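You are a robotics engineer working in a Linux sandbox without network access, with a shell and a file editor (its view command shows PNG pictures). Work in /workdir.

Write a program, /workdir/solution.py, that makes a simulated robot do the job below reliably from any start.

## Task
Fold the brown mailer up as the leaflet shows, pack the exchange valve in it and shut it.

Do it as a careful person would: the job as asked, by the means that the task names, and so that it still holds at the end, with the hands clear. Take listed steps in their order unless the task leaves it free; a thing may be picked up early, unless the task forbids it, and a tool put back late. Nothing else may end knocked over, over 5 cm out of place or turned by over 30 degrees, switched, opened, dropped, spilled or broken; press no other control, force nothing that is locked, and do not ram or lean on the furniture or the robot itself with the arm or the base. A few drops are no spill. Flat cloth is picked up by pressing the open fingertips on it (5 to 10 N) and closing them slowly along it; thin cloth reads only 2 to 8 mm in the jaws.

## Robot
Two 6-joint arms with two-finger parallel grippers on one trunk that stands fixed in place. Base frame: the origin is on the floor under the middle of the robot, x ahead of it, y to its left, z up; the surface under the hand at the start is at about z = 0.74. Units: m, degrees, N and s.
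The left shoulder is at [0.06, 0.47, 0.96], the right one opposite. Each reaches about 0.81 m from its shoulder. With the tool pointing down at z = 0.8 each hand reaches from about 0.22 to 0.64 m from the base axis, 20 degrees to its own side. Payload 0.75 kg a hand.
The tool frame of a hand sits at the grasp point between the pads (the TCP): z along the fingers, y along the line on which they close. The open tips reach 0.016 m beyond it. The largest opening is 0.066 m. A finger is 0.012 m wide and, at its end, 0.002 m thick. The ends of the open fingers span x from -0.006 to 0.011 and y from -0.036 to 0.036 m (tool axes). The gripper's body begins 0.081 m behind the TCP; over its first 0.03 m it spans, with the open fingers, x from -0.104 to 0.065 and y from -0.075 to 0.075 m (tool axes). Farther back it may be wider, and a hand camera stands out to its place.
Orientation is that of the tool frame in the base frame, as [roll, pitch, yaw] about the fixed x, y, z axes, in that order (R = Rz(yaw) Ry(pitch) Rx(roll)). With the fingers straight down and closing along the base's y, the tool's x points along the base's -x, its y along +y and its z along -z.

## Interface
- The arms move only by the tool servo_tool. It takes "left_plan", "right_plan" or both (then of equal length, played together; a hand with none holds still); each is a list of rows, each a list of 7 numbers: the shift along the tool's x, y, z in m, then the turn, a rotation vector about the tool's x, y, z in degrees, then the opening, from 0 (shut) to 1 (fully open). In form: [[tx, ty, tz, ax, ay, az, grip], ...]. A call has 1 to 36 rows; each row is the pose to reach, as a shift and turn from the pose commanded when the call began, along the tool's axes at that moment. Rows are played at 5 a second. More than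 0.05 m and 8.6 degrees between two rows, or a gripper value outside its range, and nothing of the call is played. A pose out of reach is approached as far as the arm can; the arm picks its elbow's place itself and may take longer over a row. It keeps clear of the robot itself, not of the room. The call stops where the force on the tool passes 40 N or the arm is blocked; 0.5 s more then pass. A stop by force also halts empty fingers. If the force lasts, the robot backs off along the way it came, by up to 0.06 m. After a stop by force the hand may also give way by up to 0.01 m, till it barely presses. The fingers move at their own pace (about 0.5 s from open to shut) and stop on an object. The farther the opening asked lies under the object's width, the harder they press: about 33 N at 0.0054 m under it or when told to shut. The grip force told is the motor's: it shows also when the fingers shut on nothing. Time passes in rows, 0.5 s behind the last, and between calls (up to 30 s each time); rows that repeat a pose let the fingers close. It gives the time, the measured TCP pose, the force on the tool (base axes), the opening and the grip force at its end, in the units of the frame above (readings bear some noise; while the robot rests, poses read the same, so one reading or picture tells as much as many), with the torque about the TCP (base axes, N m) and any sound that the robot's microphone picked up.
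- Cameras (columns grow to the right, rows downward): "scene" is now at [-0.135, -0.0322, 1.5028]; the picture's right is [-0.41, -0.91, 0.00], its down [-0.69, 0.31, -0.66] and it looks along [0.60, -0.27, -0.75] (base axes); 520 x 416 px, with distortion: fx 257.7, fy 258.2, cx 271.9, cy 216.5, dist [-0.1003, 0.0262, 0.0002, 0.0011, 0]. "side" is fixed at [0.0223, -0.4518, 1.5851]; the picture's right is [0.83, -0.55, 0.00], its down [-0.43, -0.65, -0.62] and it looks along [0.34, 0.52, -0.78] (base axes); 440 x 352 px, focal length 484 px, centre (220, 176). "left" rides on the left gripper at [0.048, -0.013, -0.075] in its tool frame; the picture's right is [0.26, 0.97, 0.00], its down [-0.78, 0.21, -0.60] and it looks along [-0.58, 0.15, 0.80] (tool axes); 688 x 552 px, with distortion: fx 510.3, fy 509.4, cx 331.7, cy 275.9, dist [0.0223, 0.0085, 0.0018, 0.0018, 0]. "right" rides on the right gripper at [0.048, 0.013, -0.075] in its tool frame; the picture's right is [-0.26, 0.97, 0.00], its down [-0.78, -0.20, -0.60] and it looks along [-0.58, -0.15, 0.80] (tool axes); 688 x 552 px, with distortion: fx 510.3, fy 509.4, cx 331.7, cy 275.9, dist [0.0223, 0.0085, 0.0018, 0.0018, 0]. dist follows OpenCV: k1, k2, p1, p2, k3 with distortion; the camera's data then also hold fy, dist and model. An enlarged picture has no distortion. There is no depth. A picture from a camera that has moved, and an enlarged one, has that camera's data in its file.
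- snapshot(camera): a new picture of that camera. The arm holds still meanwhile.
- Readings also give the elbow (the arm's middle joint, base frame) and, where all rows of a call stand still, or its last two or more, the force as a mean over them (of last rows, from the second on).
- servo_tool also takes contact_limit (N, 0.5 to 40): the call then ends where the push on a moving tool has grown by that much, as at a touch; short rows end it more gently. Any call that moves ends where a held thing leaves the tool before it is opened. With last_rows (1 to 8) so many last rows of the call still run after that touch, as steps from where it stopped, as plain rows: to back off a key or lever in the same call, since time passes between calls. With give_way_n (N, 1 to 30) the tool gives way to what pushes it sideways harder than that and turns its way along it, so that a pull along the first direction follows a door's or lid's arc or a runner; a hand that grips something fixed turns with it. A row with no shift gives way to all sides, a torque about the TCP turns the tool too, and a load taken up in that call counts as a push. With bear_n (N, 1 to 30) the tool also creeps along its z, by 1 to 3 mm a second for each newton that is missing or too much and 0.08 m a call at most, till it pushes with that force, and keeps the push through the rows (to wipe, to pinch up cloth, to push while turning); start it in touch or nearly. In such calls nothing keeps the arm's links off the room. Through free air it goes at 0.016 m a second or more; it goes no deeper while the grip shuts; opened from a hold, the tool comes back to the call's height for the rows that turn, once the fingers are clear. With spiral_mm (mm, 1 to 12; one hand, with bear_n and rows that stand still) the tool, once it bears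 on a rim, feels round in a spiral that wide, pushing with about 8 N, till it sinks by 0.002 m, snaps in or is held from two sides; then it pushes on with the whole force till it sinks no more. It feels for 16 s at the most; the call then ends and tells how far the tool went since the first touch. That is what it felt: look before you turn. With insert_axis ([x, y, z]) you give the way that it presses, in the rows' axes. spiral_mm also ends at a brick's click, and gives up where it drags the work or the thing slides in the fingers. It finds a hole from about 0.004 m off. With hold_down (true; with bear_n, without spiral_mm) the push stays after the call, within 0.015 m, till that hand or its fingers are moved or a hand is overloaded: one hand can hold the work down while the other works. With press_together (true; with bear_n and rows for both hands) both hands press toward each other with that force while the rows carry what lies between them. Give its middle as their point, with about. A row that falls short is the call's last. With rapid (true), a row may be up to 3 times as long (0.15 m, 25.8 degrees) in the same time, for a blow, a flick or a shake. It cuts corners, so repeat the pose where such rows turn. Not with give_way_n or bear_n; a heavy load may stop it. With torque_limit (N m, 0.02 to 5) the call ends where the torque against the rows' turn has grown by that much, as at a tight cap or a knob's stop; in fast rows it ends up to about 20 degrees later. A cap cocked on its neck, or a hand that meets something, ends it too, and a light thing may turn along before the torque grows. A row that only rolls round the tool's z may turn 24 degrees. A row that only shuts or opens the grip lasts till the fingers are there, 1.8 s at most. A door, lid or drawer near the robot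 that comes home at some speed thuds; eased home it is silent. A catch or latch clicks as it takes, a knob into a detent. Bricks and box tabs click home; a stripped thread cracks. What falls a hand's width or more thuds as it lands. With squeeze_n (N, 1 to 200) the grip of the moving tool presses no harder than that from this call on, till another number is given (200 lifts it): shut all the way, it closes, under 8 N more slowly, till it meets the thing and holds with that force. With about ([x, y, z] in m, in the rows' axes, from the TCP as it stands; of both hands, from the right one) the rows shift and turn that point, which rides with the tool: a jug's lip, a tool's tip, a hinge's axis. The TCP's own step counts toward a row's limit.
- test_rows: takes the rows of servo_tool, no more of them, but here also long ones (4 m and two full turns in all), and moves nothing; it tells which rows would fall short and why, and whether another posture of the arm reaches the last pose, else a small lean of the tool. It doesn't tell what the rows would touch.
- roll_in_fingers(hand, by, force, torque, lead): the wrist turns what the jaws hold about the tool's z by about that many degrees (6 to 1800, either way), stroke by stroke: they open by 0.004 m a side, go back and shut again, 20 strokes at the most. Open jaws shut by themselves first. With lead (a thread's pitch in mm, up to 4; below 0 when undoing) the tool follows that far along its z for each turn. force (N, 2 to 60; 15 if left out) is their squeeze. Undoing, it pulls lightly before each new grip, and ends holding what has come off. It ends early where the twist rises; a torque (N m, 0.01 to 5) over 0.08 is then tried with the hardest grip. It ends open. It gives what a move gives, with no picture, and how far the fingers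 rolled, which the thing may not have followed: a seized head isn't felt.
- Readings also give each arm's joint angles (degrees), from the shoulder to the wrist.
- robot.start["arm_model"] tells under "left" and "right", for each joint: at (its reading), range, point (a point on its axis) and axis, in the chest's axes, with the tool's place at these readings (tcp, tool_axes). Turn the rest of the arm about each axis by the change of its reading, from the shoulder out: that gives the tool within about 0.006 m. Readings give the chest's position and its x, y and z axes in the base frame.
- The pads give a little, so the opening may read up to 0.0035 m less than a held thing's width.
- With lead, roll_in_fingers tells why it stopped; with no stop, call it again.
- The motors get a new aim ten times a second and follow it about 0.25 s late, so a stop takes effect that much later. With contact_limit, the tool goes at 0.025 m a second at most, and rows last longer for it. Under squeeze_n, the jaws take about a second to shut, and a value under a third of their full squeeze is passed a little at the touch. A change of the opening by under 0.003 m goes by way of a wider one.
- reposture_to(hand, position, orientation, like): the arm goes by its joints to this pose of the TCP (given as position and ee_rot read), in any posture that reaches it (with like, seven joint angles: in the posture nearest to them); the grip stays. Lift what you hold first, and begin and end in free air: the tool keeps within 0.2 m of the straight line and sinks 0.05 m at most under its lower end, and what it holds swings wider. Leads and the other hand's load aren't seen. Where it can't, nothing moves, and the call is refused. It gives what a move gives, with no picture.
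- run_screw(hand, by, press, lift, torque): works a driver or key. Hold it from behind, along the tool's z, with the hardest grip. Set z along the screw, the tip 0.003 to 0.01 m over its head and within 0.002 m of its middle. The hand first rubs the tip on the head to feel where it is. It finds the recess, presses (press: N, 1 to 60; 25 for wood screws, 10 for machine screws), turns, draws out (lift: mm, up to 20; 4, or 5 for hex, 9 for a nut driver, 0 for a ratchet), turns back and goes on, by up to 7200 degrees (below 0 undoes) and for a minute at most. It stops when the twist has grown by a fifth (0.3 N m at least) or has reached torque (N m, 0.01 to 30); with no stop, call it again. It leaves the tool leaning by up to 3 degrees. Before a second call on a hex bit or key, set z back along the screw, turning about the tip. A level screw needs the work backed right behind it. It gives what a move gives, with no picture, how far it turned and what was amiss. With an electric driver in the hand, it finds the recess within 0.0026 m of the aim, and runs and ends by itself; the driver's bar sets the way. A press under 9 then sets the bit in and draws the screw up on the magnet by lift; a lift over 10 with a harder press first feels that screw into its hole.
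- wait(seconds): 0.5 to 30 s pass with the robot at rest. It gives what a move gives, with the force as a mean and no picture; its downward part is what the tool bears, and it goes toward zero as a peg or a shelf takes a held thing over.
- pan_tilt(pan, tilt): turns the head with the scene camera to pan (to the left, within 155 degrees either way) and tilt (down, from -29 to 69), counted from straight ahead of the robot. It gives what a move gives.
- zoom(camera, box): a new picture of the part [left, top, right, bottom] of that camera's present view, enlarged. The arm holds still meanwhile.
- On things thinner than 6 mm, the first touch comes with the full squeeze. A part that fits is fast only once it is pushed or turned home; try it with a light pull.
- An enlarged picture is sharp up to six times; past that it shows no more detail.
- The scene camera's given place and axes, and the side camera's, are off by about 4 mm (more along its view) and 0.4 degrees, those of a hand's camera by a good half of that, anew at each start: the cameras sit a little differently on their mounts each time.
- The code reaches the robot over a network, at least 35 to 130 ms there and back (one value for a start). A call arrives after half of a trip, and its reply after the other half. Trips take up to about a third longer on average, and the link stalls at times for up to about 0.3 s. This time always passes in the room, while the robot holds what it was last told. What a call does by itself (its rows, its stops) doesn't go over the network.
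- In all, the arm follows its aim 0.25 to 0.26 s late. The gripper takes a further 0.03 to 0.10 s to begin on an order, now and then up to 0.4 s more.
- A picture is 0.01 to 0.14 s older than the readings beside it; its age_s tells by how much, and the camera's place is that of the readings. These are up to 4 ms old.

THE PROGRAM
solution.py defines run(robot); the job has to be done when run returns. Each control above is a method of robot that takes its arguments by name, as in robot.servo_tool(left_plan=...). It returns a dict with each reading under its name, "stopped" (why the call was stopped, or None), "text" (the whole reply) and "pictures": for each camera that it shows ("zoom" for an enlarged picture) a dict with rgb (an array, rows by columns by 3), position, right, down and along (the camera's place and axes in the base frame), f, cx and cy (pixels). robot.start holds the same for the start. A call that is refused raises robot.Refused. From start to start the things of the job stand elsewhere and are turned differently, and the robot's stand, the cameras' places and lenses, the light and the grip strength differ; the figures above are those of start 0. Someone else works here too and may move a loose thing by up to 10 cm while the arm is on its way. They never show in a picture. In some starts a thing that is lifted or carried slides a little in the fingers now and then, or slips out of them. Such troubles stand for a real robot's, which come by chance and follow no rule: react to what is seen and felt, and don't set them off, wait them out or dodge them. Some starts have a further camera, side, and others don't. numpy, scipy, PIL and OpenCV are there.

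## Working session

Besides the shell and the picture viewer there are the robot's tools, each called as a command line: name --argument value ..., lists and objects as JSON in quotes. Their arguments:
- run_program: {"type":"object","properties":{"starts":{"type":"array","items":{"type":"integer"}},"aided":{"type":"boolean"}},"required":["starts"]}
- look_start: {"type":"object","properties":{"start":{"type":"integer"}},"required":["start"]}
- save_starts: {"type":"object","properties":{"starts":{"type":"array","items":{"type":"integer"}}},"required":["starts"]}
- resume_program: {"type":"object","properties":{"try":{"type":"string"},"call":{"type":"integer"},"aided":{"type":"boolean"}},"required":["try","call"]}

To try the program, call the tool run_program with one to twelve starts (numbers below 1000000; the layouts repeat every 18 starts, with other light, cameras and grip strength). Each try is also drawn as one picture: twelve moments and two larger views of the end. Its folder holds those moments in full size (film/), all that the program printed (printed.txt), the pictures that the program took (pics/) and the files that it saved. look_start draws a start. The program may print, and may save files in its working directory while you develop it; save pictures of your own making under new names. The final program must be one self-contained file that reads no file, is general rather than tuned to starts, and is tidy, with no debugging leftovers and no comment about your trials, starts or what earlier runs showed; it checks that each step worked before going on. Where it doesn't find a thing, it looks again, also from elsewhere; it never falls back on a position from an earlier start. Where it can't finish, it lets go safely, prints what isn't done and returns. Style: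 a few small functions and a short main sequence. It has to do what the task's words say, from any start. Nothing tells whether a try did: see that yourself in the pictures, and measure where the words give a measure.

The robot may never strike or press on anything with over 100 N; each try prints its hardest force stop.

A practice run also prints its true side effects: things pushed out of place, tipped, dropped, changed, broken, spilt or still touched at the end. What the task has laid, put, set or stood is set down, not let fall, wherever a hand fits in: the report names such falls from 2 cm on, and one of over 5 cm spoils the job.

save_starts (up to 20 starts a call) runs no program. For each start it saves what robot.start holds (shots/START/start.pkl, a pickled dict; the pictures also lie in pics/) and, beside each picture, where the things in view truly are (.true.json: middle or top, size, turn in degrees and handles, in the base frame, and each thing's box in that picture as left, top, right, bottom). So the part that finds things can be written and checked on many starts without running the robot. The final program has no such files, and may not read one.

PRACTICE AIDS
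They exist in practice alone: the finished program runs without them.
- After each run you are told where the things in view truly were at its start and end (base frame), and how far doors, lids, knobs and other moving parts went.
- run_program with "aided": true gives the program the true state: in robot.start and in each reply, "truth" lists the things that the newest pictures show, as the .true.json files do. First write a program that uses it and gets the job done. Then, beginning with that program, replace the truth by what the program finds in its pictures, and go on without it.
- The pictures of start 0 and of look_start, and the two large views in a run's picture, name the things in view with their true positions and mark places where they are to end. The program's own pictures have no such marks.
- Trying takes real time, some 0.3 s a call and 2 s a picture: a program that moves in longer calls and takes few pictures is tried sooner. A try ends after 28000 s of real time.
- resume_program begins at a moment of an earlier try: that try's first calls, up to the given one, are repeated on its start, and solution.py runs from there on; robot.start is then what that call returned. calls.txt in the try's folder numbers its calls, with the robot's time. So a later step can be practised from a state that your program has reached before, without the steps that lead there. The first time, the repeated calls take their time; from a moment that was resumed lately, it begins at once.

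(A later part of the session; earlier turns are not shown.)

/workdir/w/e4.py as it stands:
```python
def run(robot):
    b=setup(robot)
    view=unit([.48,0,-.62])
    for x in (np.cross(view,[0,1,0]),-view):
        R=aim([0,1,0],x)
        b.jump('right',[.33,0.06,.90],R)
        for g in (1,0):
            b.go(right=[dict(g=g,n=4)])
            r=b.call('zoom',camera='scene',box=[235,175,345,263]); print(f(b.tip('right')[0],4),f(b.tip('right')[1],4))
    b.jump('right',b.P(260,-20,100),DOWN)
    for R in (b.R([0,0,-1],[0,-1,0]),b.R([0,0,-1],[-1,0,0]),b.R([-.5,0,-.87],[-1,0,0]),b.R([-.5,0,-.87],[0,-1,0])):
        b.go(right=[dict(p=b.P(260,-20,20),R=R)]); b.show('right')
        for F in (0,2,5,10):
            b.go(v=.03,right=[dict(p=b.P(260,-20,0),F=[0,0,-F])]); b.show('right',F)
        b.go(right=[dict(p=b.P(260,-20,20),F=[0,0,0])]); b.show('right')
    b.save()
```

View /workdir/w/a.png

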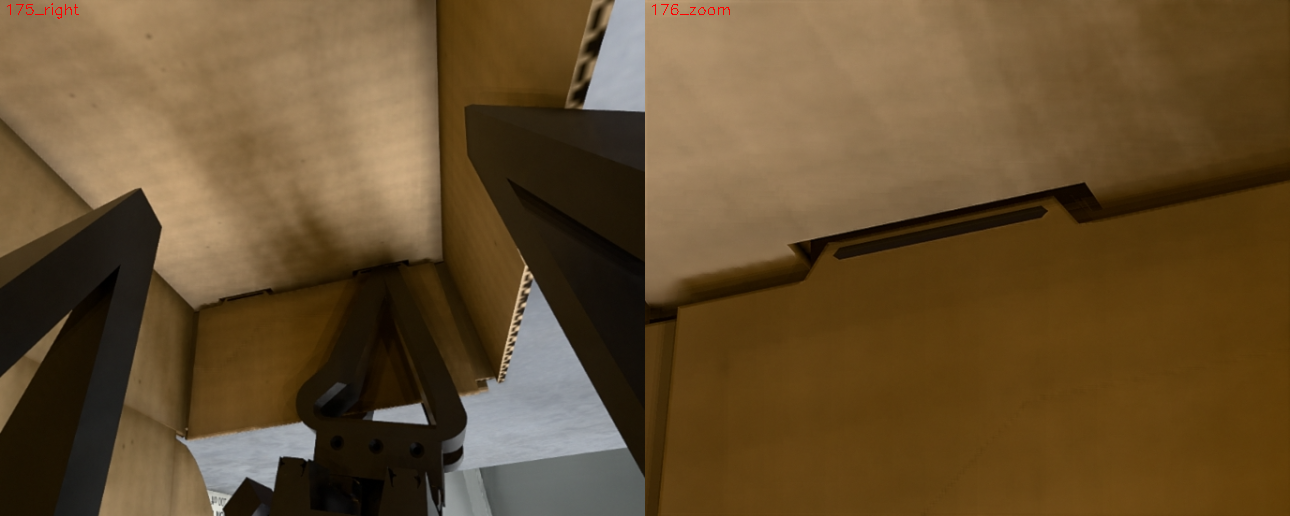

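```bash
cd /workdir && ls && ls p w && cat mk && cat p/a_base.py
```

```text
__pycache__
mk
p
pics
runs
shots
solution.py
start0
w
p:
a_base.py
c_steps.py
dev.py
e1.py
e2.py
e3.py
e4.py
e5.py

w:
a.png
b.png
c4.py
cal1.py
cal2.py
clear.py
dry.py
e1.py
e2.py
e3.py
e4.py
e5.py
e6.py
e7.py
e8.py
e9.py
fit.py
fr.py
fr2.py
leaf.png
lib.py
lib2.py
m1.py
m2.py
scenes0.png
scenes1.png
scenes2.png
st.py
t.py
t2.py
top.py
vis.py
z.py
#!/bin/bash
# mk file.py [run call]
cd /workdir; cat p/a_base.py $(ls p/b_*.py 2>/dev/null) p/dev.py p/c_steps.py "$1" > solution.py
if [ -n "$2" ]; then python -c "
import pickle,base64,glob
d=glob.glob('runs/%03d_*'%int('$2'))[0]; print('RESUME=',base64.b64encode(pickle.load(open(d+'/states.pkl','rb'))[$3]))" >> solution.py; fi
python -m py_compile solution.py
"""Folds the roll-end mailer as its leaflet shows, packs the exchange valve and shuts the lid.

Lengths are in mm and angles in degrees. Most poses are given in the box frame: its origin is on the
table under the middle of the box's bottom, X points to the right, Y to the lid and Z up.
"""
import re

import cv2
import numpy as np
from scipy.optimize import least_squares
from scipy.spatial import cKDTree
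from scipy.spatial.transform import Rotation

TABLE = 740.0
LEFT, RIGHT = -1, 1
SIDES = (LEFT, RIGHT)
NAME = {LEFT: 'left', RIGHT: 'right'}


class Trouble(Exception):
    """A step did not go as it should."""


# ---------------------------------------------------------------- poses

def vec(*values):
    return np.array(values, float)


def unit(v):
    return np.asarray(v, float) / np.linalg.norm(v)


def turn(rotvec):
    return Rotation.from_rotvec(rotvec, degrees=True).as_matrix()


def rotvec(R):
    return Rotation.from_matrix(R).as_rotvec(degrees=True)


def rx(a):
    return turn([a, 0, 0])


def ry(a):
    return turn([0, a, 0])


def rz(a):
    return turn([0, 0, a])


def pose(p=(0, 0, 0), R=np.eye(3)):
    T = np.eye(4)
    T[:3, :3], T[:3, 3] = R, p
    return T


def place(x, y, yaw):
    return pose((x, y, TABLE), rz(yaw))


def carry(T, points):
    return np.asarray(points, float) @ T[:3, :3].T + T[:3, 3]


def tool(side, out=0, back=0, spin=0):
    """Fingers down, closing along Y, camera outward; then spun, leaned outward and leaned back."""
    return rx(-back) @ ry(side * out) @ rz(side * spin) @ np.diag([side, -side, -1.0])


# ---------------------------------------------------------------- the mailer

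CARD = 3.0
WALL = [(-95, 59), (95, 59), (95, 117), (-95, 117)]
NOTCH = [(10.6, 117), (9, 111), (5, 107.5), (0, 106.3), (-5, 107.5), (-9, 111), (-10.6, 117)]
EAR = [(95, 62.4), (146, 62.4), (149.8, 66), (149.8, 99.2), (124, 113.3), (95, 115.3)]
INNER = [(163, 57), (219, 53.5), (219, 42.5), (222.3, 40.5), (222.3, 22), (219, 20)]
WING = [(87.2, 119.3), (94, 120), (100, 122.7), (106, 127), (112, 133), (124, 148.5), (136, 168),
        (136, 207.5), (87.2, 224.5)]
FLAP = [(82.5, 231.3), (82.5, 260), (81, 269), (76, 277), (69, 281.7), (60, 283)]


def panels():
    """name -> (parent, direction away from the crease, the crease's place on it, outline when flat)"""
    def rect(x0, x1, y0, y1):
        return np.array([(x0, y0), (x1, y0), (x1, y1), (x0, y1)], float)

    table = {
        'bottom': (None, (0, 0), 0, rect(-98.3, 98.3, -59, 59)),
        'front': ('bottom', (0, -1), 59, np.array(WALL[:3] + NOTCH + WALL[3:]) * (1, -1)),
        'back': ('bottom', (0, 1), 59, rect(-95, 95, 59, 117.2)),
        'lid': ('back', (0, 1), 117.2, rect(-87.2, 87.2, 117.2, 231.3)),
        'flap': ('lid', (0, 1), 231.3, np.vstack([FLAP, np.array(FLAP[::-1]) * (-1, 1)]))}
    for s in SIDES:
        for name, parent, at, outline in (
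                ('front ear', 'front', 95, np.array(EAR) * (1, -1)),
                ('back ear', 'back', 95, np.array(EAR)),
                ('outer', 'bottom', 98.3, rect(98.3, 156.4, -60.5, 60.5)),
                ('top', ('outer', s), 156.4, rect(156.4, 163, -57, 57)),
                ('inner', ('top', s), 163, np.vstack([INNER, np.array(INNER[::-1]) * (1, -1)])),
                ('wing', 'lid', 87.2, np.array(WING))):
            table[name, s] = (parent, (s, 0), at, outline * (s, 1))
    return table


PANELS = panels()


def folded(name, angles):
    """Takes a panel from the flat blank to where it is with the creases at these angles."""
    parent, away, at, _ = PANELS[name]
    if parent is None:
        return np.eye(4)
    R = turn(vec(away[1], -away[0], 0) * angles.get(name, 0))
    crease = vec(away[0] * at, away[1] * at, CARD / 2)
    return folded(parent, angles) @ pose(crease - R @ crease, R)


# ---------------------------------------------------------------- the arms

UPPER, ELBOW_SET, FOREARM, HAND, TIP, JAWS = 300.0, 60.0, 300.0, 215.6, 16.0, 66.0
FLANGE = ry(90)
SAG = vec(0, .17, .15, .8, .5, .5)          # degrees a joint hangs, per N m of weight
SOFT = vec(.53, .23, .215, 1, .7, 1.2)      # degrees a joint gives, per N m of load
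STICK = vec(.25, .15, .42, .12, .12, .25)   # degrees a joint trails by its friction
STICK_LOAD = vec(0, .085, 0, 0, 0, 0)       # and per N m of weight
LOWEST, HIGHEST = vec(-175, -104, 2, -175, -105, -175), vec(175, 70, 178, 175, 126, 175)


def shoulder(side):
    return vec(60, -470 * side, 960)


def chain(side, q):
    """The pose of the fingertips, and a point and the axis of each joint."""
    top = shoulder(side)
    R0 = rz(side * q[0])
    R1 = R0 @ ry(q[1])
    R2 = R1 @ ry(q[2] - 90)
    R3 = R2 @ rx(side * q[3])
    R4 = R3 @ ry(q[4])
    R = R4 @ rx(side * q[5]) @ FLANGE
    elbow = top + R1 @ (ELBOW_SET, 0, UPPER)
    wrist = elbow + FOREARM * R2[:, 0]
    axes = [side * R0[:, 2], R0[:, 1], R1[:, 1], side * R2[:, 0], R3[:, 1], side * R4[:, 0]]
    return pose(wrist + HAND * R[:, 2], R), np.array([top, top, elbow, wrist, wrist, wrist]), np.array(axes)


def joints_for(side, T):
    """The two sets of joint angles that put the fingertips at T: with the wrist bent as usual, and flipped."""
    d = T[:3, 3] - HAND * T[:3, 2] - shoulder(side)
    reach, upper = np.linalg.norm(d), np.hypot(ELBOW_SET, UPPER)
    if reach > upper + FOREARM:
        raise Trouble(f'a place is out of the {NAME[side]} arm\'s reach')
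    bend = np.degrees(np.arctan2(ELBOW_SET, UPPER))
    q0 = np.degrees(np.arctan2(d[1], d[0]))
    q1 = 90 - bend - np.degrees(np.arctan2(d[2], np.hypot(d[0], d[1]))
                                + np.arccos((upper ** 2 + reach ** 2 - FOREARM ** 2) / (2 * upper * reach)))
    q2 = 180 + bend - np.degrees(np.arccos((upper ** 2 + FOREARM ** 2 - reach ** 2) / (2 * upper * FOREARM)))
    a, b, c = Rotation.from_matrix((rz(q0) @ ry(q1 + q2 - 90)).T @ T[:3, :3] @ FLANGE.T).as_euler('XYX', True)
    return np.array([(side * q0, q1, q2, side * a, b, side * c),
                     (side * q0, q1, q2, side * (a - 180 * np.sign(a)), -b, side * (c - 180 * np.sign(c)))])


def nearest(postures, q):
    return postures[np.abs(postures - q).sum(1).argmin()]


class Arm:
    """One arm: how its readings differ from the truth, and what it was last told."""

    def __init__(self, side, reading):
        self.side, self.name = side, NAME[side]
        self.offset, self.shift, self.camera_shift = np.zeros(6), np.zeros(3), np.zeros(3)
        self.rest(reading)

    def rest(self, reading):
        """At the start and after a stop, the arm is told to be where it is."""
        self.play, self.force = np.zeros(6), np.zeros(3)
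        self.q = self.read(reading)
        self.told = chain(self.side, self.q)[0]
        self.grip = min(JAWS, 1000 * reading[self.name + '_width'])

    def read(self, reading):
        rough = np.delete(reading[self.name + '_joint angles'], 2)
        R = Rotation.from_euler('xyz', reading[self.name + '_ee_rot'], degrees=True).as_matrix()
        T = pose(1000 * vec(*reading[self.name + '_position']) + TIP * R[:, 2], R)
        fine = nearest(joints_for(self.side, T), rough)
        return (fine + rough) / 2 if np.abs(fine - rough).max() < 1 else rough

    def true_pose(self, q):
        return pose(self.shift) @ chain(self.side, q + self.offset)[0]

    def solve(self, T):
        return joints_for(self.side, pose(-self.shift) @ T) - self.offset

    def order(self):
        """The pose to ask for, so that the soft joints come to rest at self.q, pushing with self.force."""
        T, points, axes = chain(self.side, self.q)
        masses = ((1, .8, points[1:3].mean(0)), (2, .7, points[2:4].mean(0)),
                  (5, .85, points[3] + 75 * T[:3, 2] - 10 * T[:3, 0]))
        weight = sum(np.cross(axes, at - points)[:, 2] * -9.81e-3 * kg * (np.arange(6) <= last)
                     for last, kg, at in masses)
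        load = np.cross(axes, T[:3, 3] - points) @ self.force / 1000
        lead = SOFT * load - SAG * weight + self.play * (STICK + STICK_LOAD * np.abs(weight))
        if np.any(self.q + lead < LOWEST) or np.any(self.q + lead > HIGHEST):
            raise Trouble(f'a joint of the {self.name} arm would reach its end')
        self.told = chain(self.side, self.q + lead)[0]
        return self.told


def tcp(T):
    return (T[:3, 3] - TIP * T[:3, 2]) / 1000


class Cell:
    """The robot with both arms, and what is known of the mailer."""

    def __init__(self, robot):
        self.robot, self.reading = robot, robot.start
        self.arms = {s: Arm(s, robot.start) for s in SIDES}
        self.box, self.angles = place(0, 0, -90), {}

    def call(self, control, **arguments):
        reply = getattr(self.robot, control)(**arguments)
        if 'left_position' in reply:
            self.reading = reply
        return reply

    def tips(self, side):
        """Where the fingertips are, in the box frame."""
        arm = self.arms[side]
        return np.linalg.inv(self.box) @ arm.true_pose(arm.read(self.reading))

    def aim(self, side):
        """Where the fingertips were sent, in the box frame."""
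        arm = self.arms[side]
        return np.linalg.inv(self.box) @ arm.true_pose(arm.q)

    def width(self, side):
        return 1000 * self.reading[NAME[side] + '_width']

    def jump(self, side, T, flip=False):
        """Goes by the joints, through free air, to a pose in the base frame; flip bends the wrist the other way."""
        arm = self.arms[side]
        q = arm.solve(T)[int(flip)]
        arm.play, arm.q, arm.force = np.sign(q - arm.read(self.reading)), q, np.zeros(3)
        T = arm.order()
        self.call('reposture_to', hand=arm.name, position=tcp(T).tolist(), like=np.insert(q, 2, 0).tolist(),
                  orientation=Rotation.from_matrix(T[:3, :3]).as_euler('xyz', True).tolist())

    def steps(self, side, way, speed):
        """Cuts a list of waypoints into rows of (pose, opening, force), all in the box frame."""
        arm, rows = self.arms[side], []
        T, grip, force = self.aim(side), arm.grip, self.box[:3, :3].T @ arm.force
        for point in way:
            goal = point['T'] if 'T' in point else pose(point.get('p', T[:3, 3]), point.get('R', T[:3, :3]))
            shift = goal[:3, 3] + point.get('by', 0) - T[:3, 3]
            spin = rotvec(T[:3, :3].T @ goal[:3, :3])
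            opening, push = point.get('grip', grip) - grip, np.subtract(point.get('force', force), force)
            count = max(point.get('rows', 1), int(np.ceil(max(
                np.linalg.norm(shift) * 5 / point.get('speed', speed) + np.linalg.norm(push) / 10,
                np.linalg.norm(spin) / 6.5 + np.linalg.norm(push) / 20))))
            rows += [(pose(T[:3, 3] + shift * k, T[:3, :3] @ turn(spin * k)), grip + opening * k, force + push * k)
                     for k in np.arange(1, count + 1) / count]
            T, grip, force = rows[-1]
        return rows

    def plan(self, side, rows):
        """Turns rows into those that servo_tool takes."""
        arm = self.arms[side]
        start, plan = arm.told, []
        for T, arm.grip, force in rows:
            q = nearest(arm.solve(self.box @ T), arm.q)
            arm.play = np.clip(arm.play + (q - arm.q) / .08, -1, 1)
            arm.q, arm.force = q, self.box[:3, :3] @ force
            goal = arm.order()
            plan.append([*(start[:3, :3].T @ (tcp(goal) - tcp(start))),
                         *rotvec(start[:3, :3].T @ goal[:3, :3]), np.clip(arm.grip / JAWS, 0, 1)])
        return np.round(plan, 6).tolist()

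    def move(self, ways, speed=150, **options):
        """Moves the hands along their waypoints: dicts of T or p and R, by, grip, force, rows and speed."""
        rows = {s: self.steps(s, way, speed) for s, way in ways.items()}
        while count := max(map(len, rows.values())):
            rows = {s: own + own[-1:] * (count - len(own)) for s, own in rows.items()}
            plans = {NAME[s] + '_plan': self.plan(s, own[:36]) for s, own in rows.items()}
            stopped = self.call('servo_tool', **plans, **options)['stopped']
            if not stopped:
                rows = {s: own[36:] for s, own in rows.items()}
                continue
            # A stop leaves both arms slack where they are.
            row = int(re.search(r'in row (\d+)|$', stopped).group(1) or 36)
            left = {s: rows[s][min(row, count) - 1:] if s in rows else self.steps(s, [{}], speed) for s in SIDES}
            for arm in self.arms.values():
                arm.rest(self.reading)
            if 'left the tool' not in stopped:
                raise Trouble(f'a move was stopped ({stopped})')
            # Card that slides between the fingers counts as a thing let go, so the way is taken up again.
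            rows = {s: self.steps(s, [dict(T=T, grip=grip, force=force) for T, grip, force in own], 240)
                    for s, own in left.items()}
```

```bash
cd /workdir && cat p/c_steps.py && cat p/dev.py && cat p/e4.py
```

```text
# ---------------------------------------------------------------- moves

FREE = dict(force=(0, 0, 0), rows=2)


def corner(R, grip=0, toward=(0, 0, -1)):
    """From the middle of the fingertips to the lowest inner corner of the finger that lies that way."""
    y = R[:, 1] * np.sign(R[:, 1] @ toward + 1e-9)
    return y * grip / 2 + R[:, 0] * (2.5 + 6 * np.clip(-10 * R[2, 0], -1, 1))


def rest_place(side):
    return vec(side * 290, -15, 200)


def enter(c, side, R, flip=False):
    """Takes up an orientation out at the side, where the hand has room to swing."""
    c.jump(side, c.box @ pose(rest_place(side), R), flip)


def park(c, *sides):
    c.move({s: [dict(p=rest_place(s))] for s in sides}, speed=190)


def press(c, spots, force):
    """Puts shut fingertips on the card and presses; spots gives (x, y, orientation) for each hand."""
    ways = {}
    for s, (x, y, R) in spots.items():
        enter(c, s, R)
        p = vec(x, y, CARD + 2 * abs(R[2, 1])) - corner(R)
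        ways[s] = [dict(p=p + (s * 40, 0, 120), grip=0), dict(p=p + (0, 0, 10)), dict(p=p, speed=30),
                   dict(force=(0, 0, -force), rows=3)]
    c.move(ways)


def let_go(c, *sides):
    c.move({s: [FREE, dict(by=vec(0, 0, 10), speed=50), dict(by=vec(s * 40, 0, 110)), dict(p=rest_place(s), speed=190)]
            for s in sides})


def slide(c, goal, forces):
    """Both hands move on as they are, and take the blank along."""
    step = np.linalg.inv(c.box) @ goal
    ways = {}
    for s in SIDES:
        T = step @ c.aim(s)
        rub = -.4 * forces[s][2] * unit(T[:3, 3] - c.aim(s)[:3, 3])
        ways[s] = [dict(force=forces[s] + rub, rows=3), dict(T=T, rows=20), dict(force=forces[s], rows=2)]
    c.move(ways, speed=190)
    c.box = goal


def drag(c, goal):
    """Slides the blank over the table with a fingertip on each outer side wall."""
    press(c, {s: (s * 128, 0, tool(s, 25)) for s in SIDES}, 6)
    slide(c, goal, {s: (0, 0, -6) for s in SIDES})
    let_go(c, *SIDES)


def pry(c, side, panel, spot, inward, R, push, upto):
    """Lifts a flat panel by friction: a fingertip pushes on its cut edge and swings up round the crease.

    The other hand is pressing the blank down and takes up most of the push.
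    """
    inward, spot = unit(inward), vec(*spot, 0)
    off = corner(R, 40, -inward)
    start = spot - 5 * inward - off
    c.move({side: [dict(p=start + (0, 0, 110), R=R, grip=40), dict(p=start + (0, 0, 8)),
                   dict(p=start, speed=20), dict(force=(0, 0, -5), rows=2)]})
    table = vec(0, 0, c.tips(side)[2, 3] + off[2])
    c.table = table[2]
    hold = c.box[:3, :3].T @ c.arms[-side].force
    c.move({side: [dict(p=start + table, force=4 * inward - (0, 0, 5), rows=2), dict(p=spot + table - off, rows=3),
                   dict(force=push * inward - (0, 0, 5), rows=4)],
            -side: [dict(rows=5), dict(force=hold - .6 * push * inward, rows=4)]})
    tell(c,'push %.1f'%table[2],SIDES)
    _, away, at, outline = PANELS[panel]
    peak = 2 * np.ptp(outline @ away[::-1]) / (spot[:2] @ away - at)
    way = [dict(force=push * inward, rows=2)]
    for a in range(3, upto + 1, 3):
        T = folded(panel, {**c.angles, panel: a})
        lift = peak * np.interp(a, (0, 15, 25, 45), (.3, 1, 1, .55))
        way.append(dict(p=carry(T, spot) + table - off, force=T[:3, :3] @ (push * inward + (0, 0, lift))))
    c.move({side: way}); tell(c,'pried',SIDES)
    c.move({-side: [dict(force=hold, rows=2)], side: [FREE]})


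def scoop(side, lean, back=0):
    """Closing along X with the camera to the back, leaned so that the outer finger is a ramp."""
    return ry(side * lean) @ tool(side, 0, back, 90)


def wing_grasp(back, wing, depth=111):
    T = folded(('wing', LEFT), {'back': back, ('wing', LEFT): wing})
    return T @ pose((-depth, 190, CARD / 2), rx(-90) @ tool(LEFT, 78))


def raise_wing(c):
    press(c, {RIGHT: (-5, 185, tool(RIGHT, 35, -15, 0))}, 15)
    enter(c, LEFT, scoop(LEFT, 35), flip=True)
    pry(c, LEFT, ('wing', LEFT), (-136, 188), (1, 0, 0), scoop(LEFT, 35), 13, 39)
    c.call('wait', seconds=2)
    c.move({LEFT: [FREE, dict(by=vec(-25, 0, 0)), dict(by=vec(-30, 0, 100)), dict(p=rest_place(LEFT))]})
    let_go(c, RIGHT)


def fold_back(c):
    press(c, {RIGHT: (-30, -12, tool(RIGHT, 25, -3, 15))}, 15)
    T = wing_grasp(0, 36)
    R = T[:3, :3]
    under = vec(-112, 190, 1) - corner(R, 30)
    enter(c, LEFT, R, flip=True)
    c.move({LEFT: [dict(p=under + (-45, 0, 70), grip=30), dict(p=under + (-40, 0, 8)), dict(p=under + (-35, 0, 0), speed=30),
                   dict(p=under, speed=50), dict(T=T, grip=0, rows=5), dict(rows=2)]})
    tell(c,'pinch',SIDES)

    def at(a, lift, down):
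        return dict(T=wing_grasp(a, np.interp(a, (10, 45, 90, 145), (36, 3, 0, -18))), force=rx(a) @ (0, -down, lift))

    c.move({LEFT: [at(a, np.interp(a, (0, 15, 25, 45), (.5, 3, 3, 1.6)), -1) for a in range(3, 82, 3)]}); tell(c,'80',SIDES)
    slide(c, place(420, 0, -90), {LEFT: (0, -1.5, 0), RIGHT: (0, 0, -6)}); tell(c,'slid',SIDES)
    c.move({LEFT: [at(81, 1.5, 4)]})
    let_go(c, RIGHT)
    c.move({LEFT: [at(a, 1.5, np.interp(a, (95, 152), (5, 2))) for a in range(84, 153, 4)]}); tell(c,'over',[LEFT])
    c.call('wait', seconds=8)
    c.move({LEFT: [at(a, 0, 3) for a in range(148, 87, -6)] + [at(85, 0, 0), dict(grip=40, rows=3), dict(by=vec(-70, 0, 0))]}); tell(c,'off',[LEFT])
    park(c, LEFT)


def tipped(angle):
    """The blank tipped up about its back crease."""
    R = rx(-angle)
    return pose((0, 59, 0) - R @ (0, 59, 0), R)


def raise_front(c):
    hold = wing_grasp(c.angles['back'], 5)
    enter(c, LEFT, hold[:3, :3], flip=True)
    c.move({LEFT: [dict(p=hold[:3, 3] - (70, 0, 0), grip=45), dict(T=hold, speed=80), dict(grip=0, rows=6), dict(rows=2)]
            + [dict(T=tipped(a) @ hold) for a in range(3, 31, 3)]}); tell(c,'tipped',[LEFT])

    def at(tip, a, down=0):
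        T = tipped(tip) @ folded('front', {'front': a}) @ pose((40, -84, CARD / 2), rx(90) @ tool(RIGHT))
        return dict(T=T, force=(0, 0, -down))

    T = at(15, 21)['T']
    enter(c, RIGHT, T[:3, :3])
    c.move({RIGHT: [dict(p=T[:3, 3] + (190, 25, 80), grip=JAWS), dict(p=T[:3, 3] + (140, 12, 8)), dict(T=T), dict(grip=0, rows=6), dict(rows=2)]})
    tell(c,'both',SIDES)
    c.move({RIGHT: [at(15 - k, 21 + 3 * k, 3) for k in range(1, 16)],
             LEFT: [dict(T=wing_grasp(c.angles['back'] - 30 + 2.8 * k, 5)) for k in range(1, 16)]})
    c.move({LEFT: [dict(T=wing_grasp(86, 5)), dict(grip=45, rows=3), dict(by=vec(-70, 0, 0)), dict(p=rest_place(LEFT))]})
    c.move({RIGHT: [at(0, a, 3) for a in range(69, 109, 3)]})
    c.call('wait', seconds=2)
    c.move({RIGHT: [at(0, a, 1) for a in range(100, 59, -5)] + [dict(grip=25, force=(0, 0, 0), rows=3), dict(by=vec(0, -22, 40)),
                    dict(by=vec(60, 0, 80)), dict(p=rest_place(RIGHT))]})


def fold_front(c):
    press(c, {RIGHT: (105, 18, tool(RIGHT, 38, 0))}, 12)
    R = tool(LEFT, 10, -20)
    enter(c, LEFT, R)

    def at(a, push=0):
        T = folded('front', {'front': a})
        return dict(p=carry(T, (35, -104, 0)) - corner(R, 25, (0, -1, 0)), force=T[:3, 2] * push)

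    first = at(30)['p']
    c.move({LEFT: [dict(p=(-120, -130, 150), grip=25), dict(p=first + (0, 0, 60)), dict(p=first, speed=80)]
            + [at(a, 3.5 * (a > 45)) for a in range(35, 144, 6)]}); tell(c,'over',SIDES)
    c.call('wait', seconds=8)
    c.move({LEFT: [at(a) for a in range(130, 69, -15)]
            + [dict(by=vec(0, -10, 45)), dict(p=(-150, -110, 150)), dict(p=rest_place(LEFT))]})
    let_go(c, RIGHT)


def fold_ears(c, s):
    for wall, y, R, upto in (('back', 92, tool(s, 58), 140), ('front', -90, tool(s, 20, 0, 45), 150)):
        ear = (wall + ' ear', s)

        def at(a, push=0):
            T = folded(ear, {**c.angles, ear: a})
            swing = np.interp(a, (30, 140), (0, -35 * s * (wall == 'back')))
            return dict(p=carry(T, (s * 134, y, -6)), R=rz(swing) @ R, force=T[:3, 2] * push)

        enter(c, s, R, flip=wall == 'back')
        first = at(-15)['p']
        c.move({s: [dict(p=first + (s * 60, 0, 70 if wall == 'back' else 110), grip=0), dict(p=first + (s * 25, 0, 15)),
                    dict(p=first)] + [at(a, 1.5) for a in range(0, upto + 1, 10)]}, speed=100)
        tell(c,wall,[s]); c.call('wait', seconds=6)
        c.move({s: [at(a) for a in range(upto - 15, 59, -15)] + [dict(by=vec(s * 50, 0, 60)), dict(p=rest_place(s))]})


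def hold_down(c, side):
    press(c, {side: (side * 22, -20, tool(side, 32, 0, 70))}, 22)


def square_walls(c, s):
    R = tool(s, 35)
    enter(c, s, R)
    c.move({s: [dict(p=(s * 175, 115, 135), grip=0), dict(p=(s * 118, 115, 125)), dict(p=(s * 118, 53, 125), speed=60), dict(rows=3),
                dict(p=(s * 118, 80, 125), speed=30), dict(p=(s * 175, 80, 135)), dict(p=(s * 140, -100, 90)), dict(p=(s * 80, -100, 42)),
                dict(p=(s * 80, -61, 42), speed=60), dict(rows=3), dict(p=(s * 80, -75, 42), speed=30), dict(p=(s * 140, -85, 90)), dict(p=rest_place(s))]})


def fold_side(c, s):
    inner, top, outer = ('inner', s), ('top', s), ('outer', s)

    def hand(lean):
        return ry(s * lean) @ tool(s, 0, np.interp(lean, (5, 45), (12, 0)), 90)

    enter(c, s, hand(45), flip=True)
    pry(c, s, inner, (s * 219, 0), (-s, 0, 0), hand(45), 13, 48)
    c.move({s: [FREE, dict(by=vec(s * 45, 0, 5))]})
    tell(c,'free')

    def at(o, m, r, lean, push=0, gap=None):
        T = folded(inner, {outer: o, top: m / 2, inner: m / 2})
        p, R = carry(T, (s * (163 + r), -30, 0)), hand(lean)
        grip = 0 if gap is None else (99.8 + gap - s * p[0]) / np.cos(np.radians(lean))
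        return dict(p=p - corner(R, grip, (-s, 0, 0)), R=R, grip=grip, force=T[:3, 2] * push)

    way = [dict(p=(s * 235, -30, 8), grip=0, R=hand(50)), dict(p=(s * 208, -30, 7), speed=40)]
    way += [at(o, 30, np.interp(o, (0, 45), (48, 38)), 50, 1.5) for o in range(6, 91, 6)]
    c.move({s: way}); tell(c,'outer up',[s])
    roll(c,s)


def roll(c, s):
    def hand(lean):
        return ry(s * lean) @ tool(s, 0, np.interp(lean, (5, 45), (12, 0)), 90)

    def at(outer, top, inner, r, lean=50, push=0, gap=None, drag=0):
        T = folded(('inner', s), {('outer', s): outer, ('top', s): top, ('inner', s): inner})
        p, R = carry(T, (s * (163 + r), -30, 0)), hand(lean)
        grip = 0 if gap is None else min(JAWS, (gap + max(0, 99.8 - s * p[0])) / np.cos(np.radians(lean)))
        return dict(p=p - corner(R, grip, (-s, 0, 0)), R=R, grip=grip, force=T[:3, :3] @ (s * drag, 0, push))

    c.move({s: [{**at(90, 8, 10, 12), 'speed': 60}] + [at(90, t, 14, 12, push=9) for t in range(16, 89, 8)]}); tell(c,'arc',[s])
    c.move({s: [dict(force=(-s * 4, 0, -22), rows=3), dict(rows=2)]}); tell(c,'bar',[s])
    c.call('wait', seconds=6); tell(c,'bar',[s])
    c.move({s: [dict(force=(0, 0, 0), rows=3), dict(by=vec(0, 0, 15), speed=60), dict(p=(s * 165, -30, 85), speed=80)]}); tell(c,'off',[s])
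    way = [{**at(40, 45, 8, 35, 45, gap=32), 'rows': 4}]
    way += [at(o, t, 10, 35, 42, 1.5, gap) for o, t, gap in ((55, 48, 30), (70, 52, 25), (82, 58, 16), (90, 66, 7))]
    c.move({s: way}); tell(c,'up',[s])
    c.move({s: [at(90, np.interp(m, (76, 100, 160, 178), (66, 82, 82, 68)), m - np.interp(m, (76, 100, 160, 178), (66, 82, 82, 68)), 35,
                   np.interp(m, (76, 135, 170), (38, 15, 3)), 3, np.interp(m, (76, 110), (7, 0)), 3) for m in range(85, 176, 9)]
            + [dict(grip=0, by=vec(s * 2, 0, -2), rows=4), dict(rows=4)]}); tell(c,'pinch',SIDES)
    c.call('wait', seconds=5); tell(c,'pinch',[s])
    c.move({s: [dict(grip=22, force=(0,0,0), rows=5), dict(rows=3)]}); tell(c,'open',[s])


def over_valve(where, height):
    """The right hand's pose for gripping the valve's middle; where is the valve's pose in the box frame."""
    yaw = (np.degrees(np.arctan2(where[1, 0], where[0, 0])) + 90) % 180 - 90
    return pose((where[0, 3], where[1, 3], height), rz(yaw) @ tool(RIGHT))


def set_valve_aside(c):
    here, there = np.linalg.inv(c.box) @ c.valve, np.linalg.inv(c.box) @ place(580, -275, -90)
    c.jump(RIGHT, c.box @ over_valve(here, 130))
    c.move({RIGHT: [dict(grip=JAWS), dict(T=over_valve(here, 12), speed=100), dict(rows=2), dict(grip=0), dict(rows=3)]}); tell(c,'grip',[RIGHT])
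    c.move({RIGHT: [dict(T=over_valve(here, 28), force=(0, 0, 3), speed=50), dict(T=over_valve(there, 28)),
                    dict(T=over_valve(there, 12), force=(0, 0, 0), speed=30), dict(rows=2)]}); tell(c,'set',[RIGHT])
    c.move({RIGHT: [dict(grip=JAWS, rows=4), dict(by=vec(0, 0, 130))]})
    c.jump(RIGHT, c.box @ pose(rest_place(RIGHT), tool(RIGHT, 25)))


# ---- dev only
def f(v,n=0):
    v=np.round(np.array(v,float),n); return (v.astype(int) if n==0 else v).tolist()
TN={'front':'front wall','back':'back wall','lid':'lid','flap':'tuck flap'}
for s_ in SIDES:
    for k_,n_ in (('front ear','front ear'),('back ear','back ear'),('outer','outer wall'),('top','wall top'),('inner','inner wall'),('wing','lid wing')): TN[k_,s_]=NAME[s_]+' '+n_
SHORT={k:(k if isinstance(k,str) else NAME[k[1]][0].upper()+''.join(w[0] for w in k[0].split())) for k in TN}
_call=Cell.call
def call_(self,control,**a):
    r=_call(self,control,**a); self.n=getattr(self,'n',0)+1
    if 'truth' in r:
        self.truth={**getattr(self,'truth',{}),**{t['name'].replace('brown mailer ',''):t for t in r['truth']}}; self.seen={t['name'].replace('brown mailer ','') for t in r['truth']}
    for l in r.get('text','').split('\n'):
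        if l.startswith('sound') or 'short' in l or 'click' in l: print('   [%s]'%l[:150])
    STATES[self.n]=pickle.dumps(({s:vars(a) for s,a in self.arms.items()},{k:v for k,v in vars(self).items() if k not in('robot','reading','arms')}))
    STATES[self.n,'r']={k:v for k,v in r.items() if k not in('pictures','truth','text')}
    pickle.dump(STATES,open('states.pkl','wb'))
    return r
Cell.call=call_
import pickle,base64
STATES={}
def restore(robot):
    c=Cell(robot); arms,rest=pickle.loads(base64.b64decode(RESUME))
    for s in SIDES: vars(c.arms[s]).update(arms[s])
    vars(c).update(rest); return c
def true_state(c):
    t=c.truth; m=t['brown mailer']; yaw=m['yaw']
    if 'left outer wall' in c.seen and 'right outer wall' in c.seen:
        d=np.subtract(t['right outer wall']['centre'],t['left outer wall']['centre']); y=np.degrees(np.arctan2(d[1],d[0]))
        if abs(y-yaw)<1.5: yaw=y
    return (1000*m['centre'][0],1000*m['centre'][1],yaw),{k:t[n]['now'] for k,n in TN.items() if n in t}
def tell(c,tag='',hands=()):
    p,a=true_state(c); m=c.truth['brown mailer']
    s='%d %s box %s%s %s'%(c.n,tag,f(p,1),' tilt%s z%s'%(m['tilt'],m['centre'][2]) if m['tilt'] else '',' '.join('%s%s%d'%(SHORT[k],'=' if TN[k] in c.seen else '~',round(v)) for k,v in a.items() if abs(v)>1.5))
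    for h in hands: s+=' |%s err%s F%s w%.1f'%(NAME[h][0],f(c.tips(h)[:3,3]-c.aim(h)[:3,3]),f(c.box[:3,:3].T@c.reading[NAME[h]+'_force']),c.width(h))
    print(s)
def peek(c,box=(165,120,375,288)):
    c.call('zoom',camera='scene',box=list(box))
def look(c,tag='',**need):
    peek(c); p,c.angles=true_state(c); c.box=place(*p); tell(c,tag)
    v=c.truth['exchange valve']; c.valve=place(1000*v['centre'][0],1000*v['centre'][1],v['yaw'])
    for k,a in c.angles.items():
        if a<need.get(SHORT[k],-99): raise SystemExit('failed '+SHORT[k])
def setup(robot):
    if robot.start['time_s']>1:
        c=restore(robot); look(c,'resumed'); return c
    c=Cell(robot)
    c.arms[LEFT].offset=vec(1.71,0.28,-0.08,-6.26,-3.85,-1.5); c.arms[LEFT].shift=vec(-14.01,-5.67,2.06)
    c.arms[RIGHT].offset=vec(0.3,0.24,-0.29,-0.82,0.33,-1.06); c.arms[RIGHT].shift=vec(.62,.66,.66)
    for s in SIDES: c.jump(s,place(340,0,-90)@pose((s*250,0,170),tool(s,25)))
    c.call('pan_tilt',pan=0,tilt=52)
    look(c,'start')
    return c
def trace(c,ways,every=2,speed=150,hands=None):
    rows={s:c.steps(s,w,speed) for s,w in ways.items()}; n=max(map(len,rows.values()))
    for i in range(0,n,every):
        c.move({s:[dict(T=T,grip=g,force=F,speed=1e4) for T,g,F in (r+r[-1:]*n)[i:min(n,i+every)]] for s,r in rows.items()})
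        tell(c,'r%d'%(i+every),hands or list(ways))
def close_up(c,side,point,size=60):
    pic=c.call('snapshot',camera=NAME[side])['pictures'][NAME[side]]
    a=c.arms[side]; T=a.true_pose(a.read(c.reading)); L=carry(np.linalg.inv(T),carry(c.box,point))-vec(48,13*side,-91)
    r,d,al=vec(-.26*side,.97,0),vec(-.78,-.2*side,-.6),vec(-.58,-.15*side,.8)
    u,v=pic['cx']+pic['f']*(L@r)/(L@al),pic['cy']+pic['f']*(L@d)/(L@al); u=np.clip(u,size,688-size); v=np.clip(v,size,552-size)
    c.call('zoom',camera=NAME[side],box=[int(u-size),int(v-size*.8),int(u+size),int(v+size*.8)])
def run(robot):
    c=setup(robot)
    set_valve_aside(c); look(c,'aside')
    drag(c,place(320,0,-90)); look(c,'dragged')
    raise_wing(c); look(c,'wing',Lw=8)
    fold_back(c); look(c,'back',back=70)
    raise_front(c); look(c,'pried',front=5)
    fold_front(c); look(c,'front',front=70)
    for s in SIDES: fold_ears(c,s); look(c,'ears')
    for s in SIDES: fold_side(c,s); look(c,'side')
```

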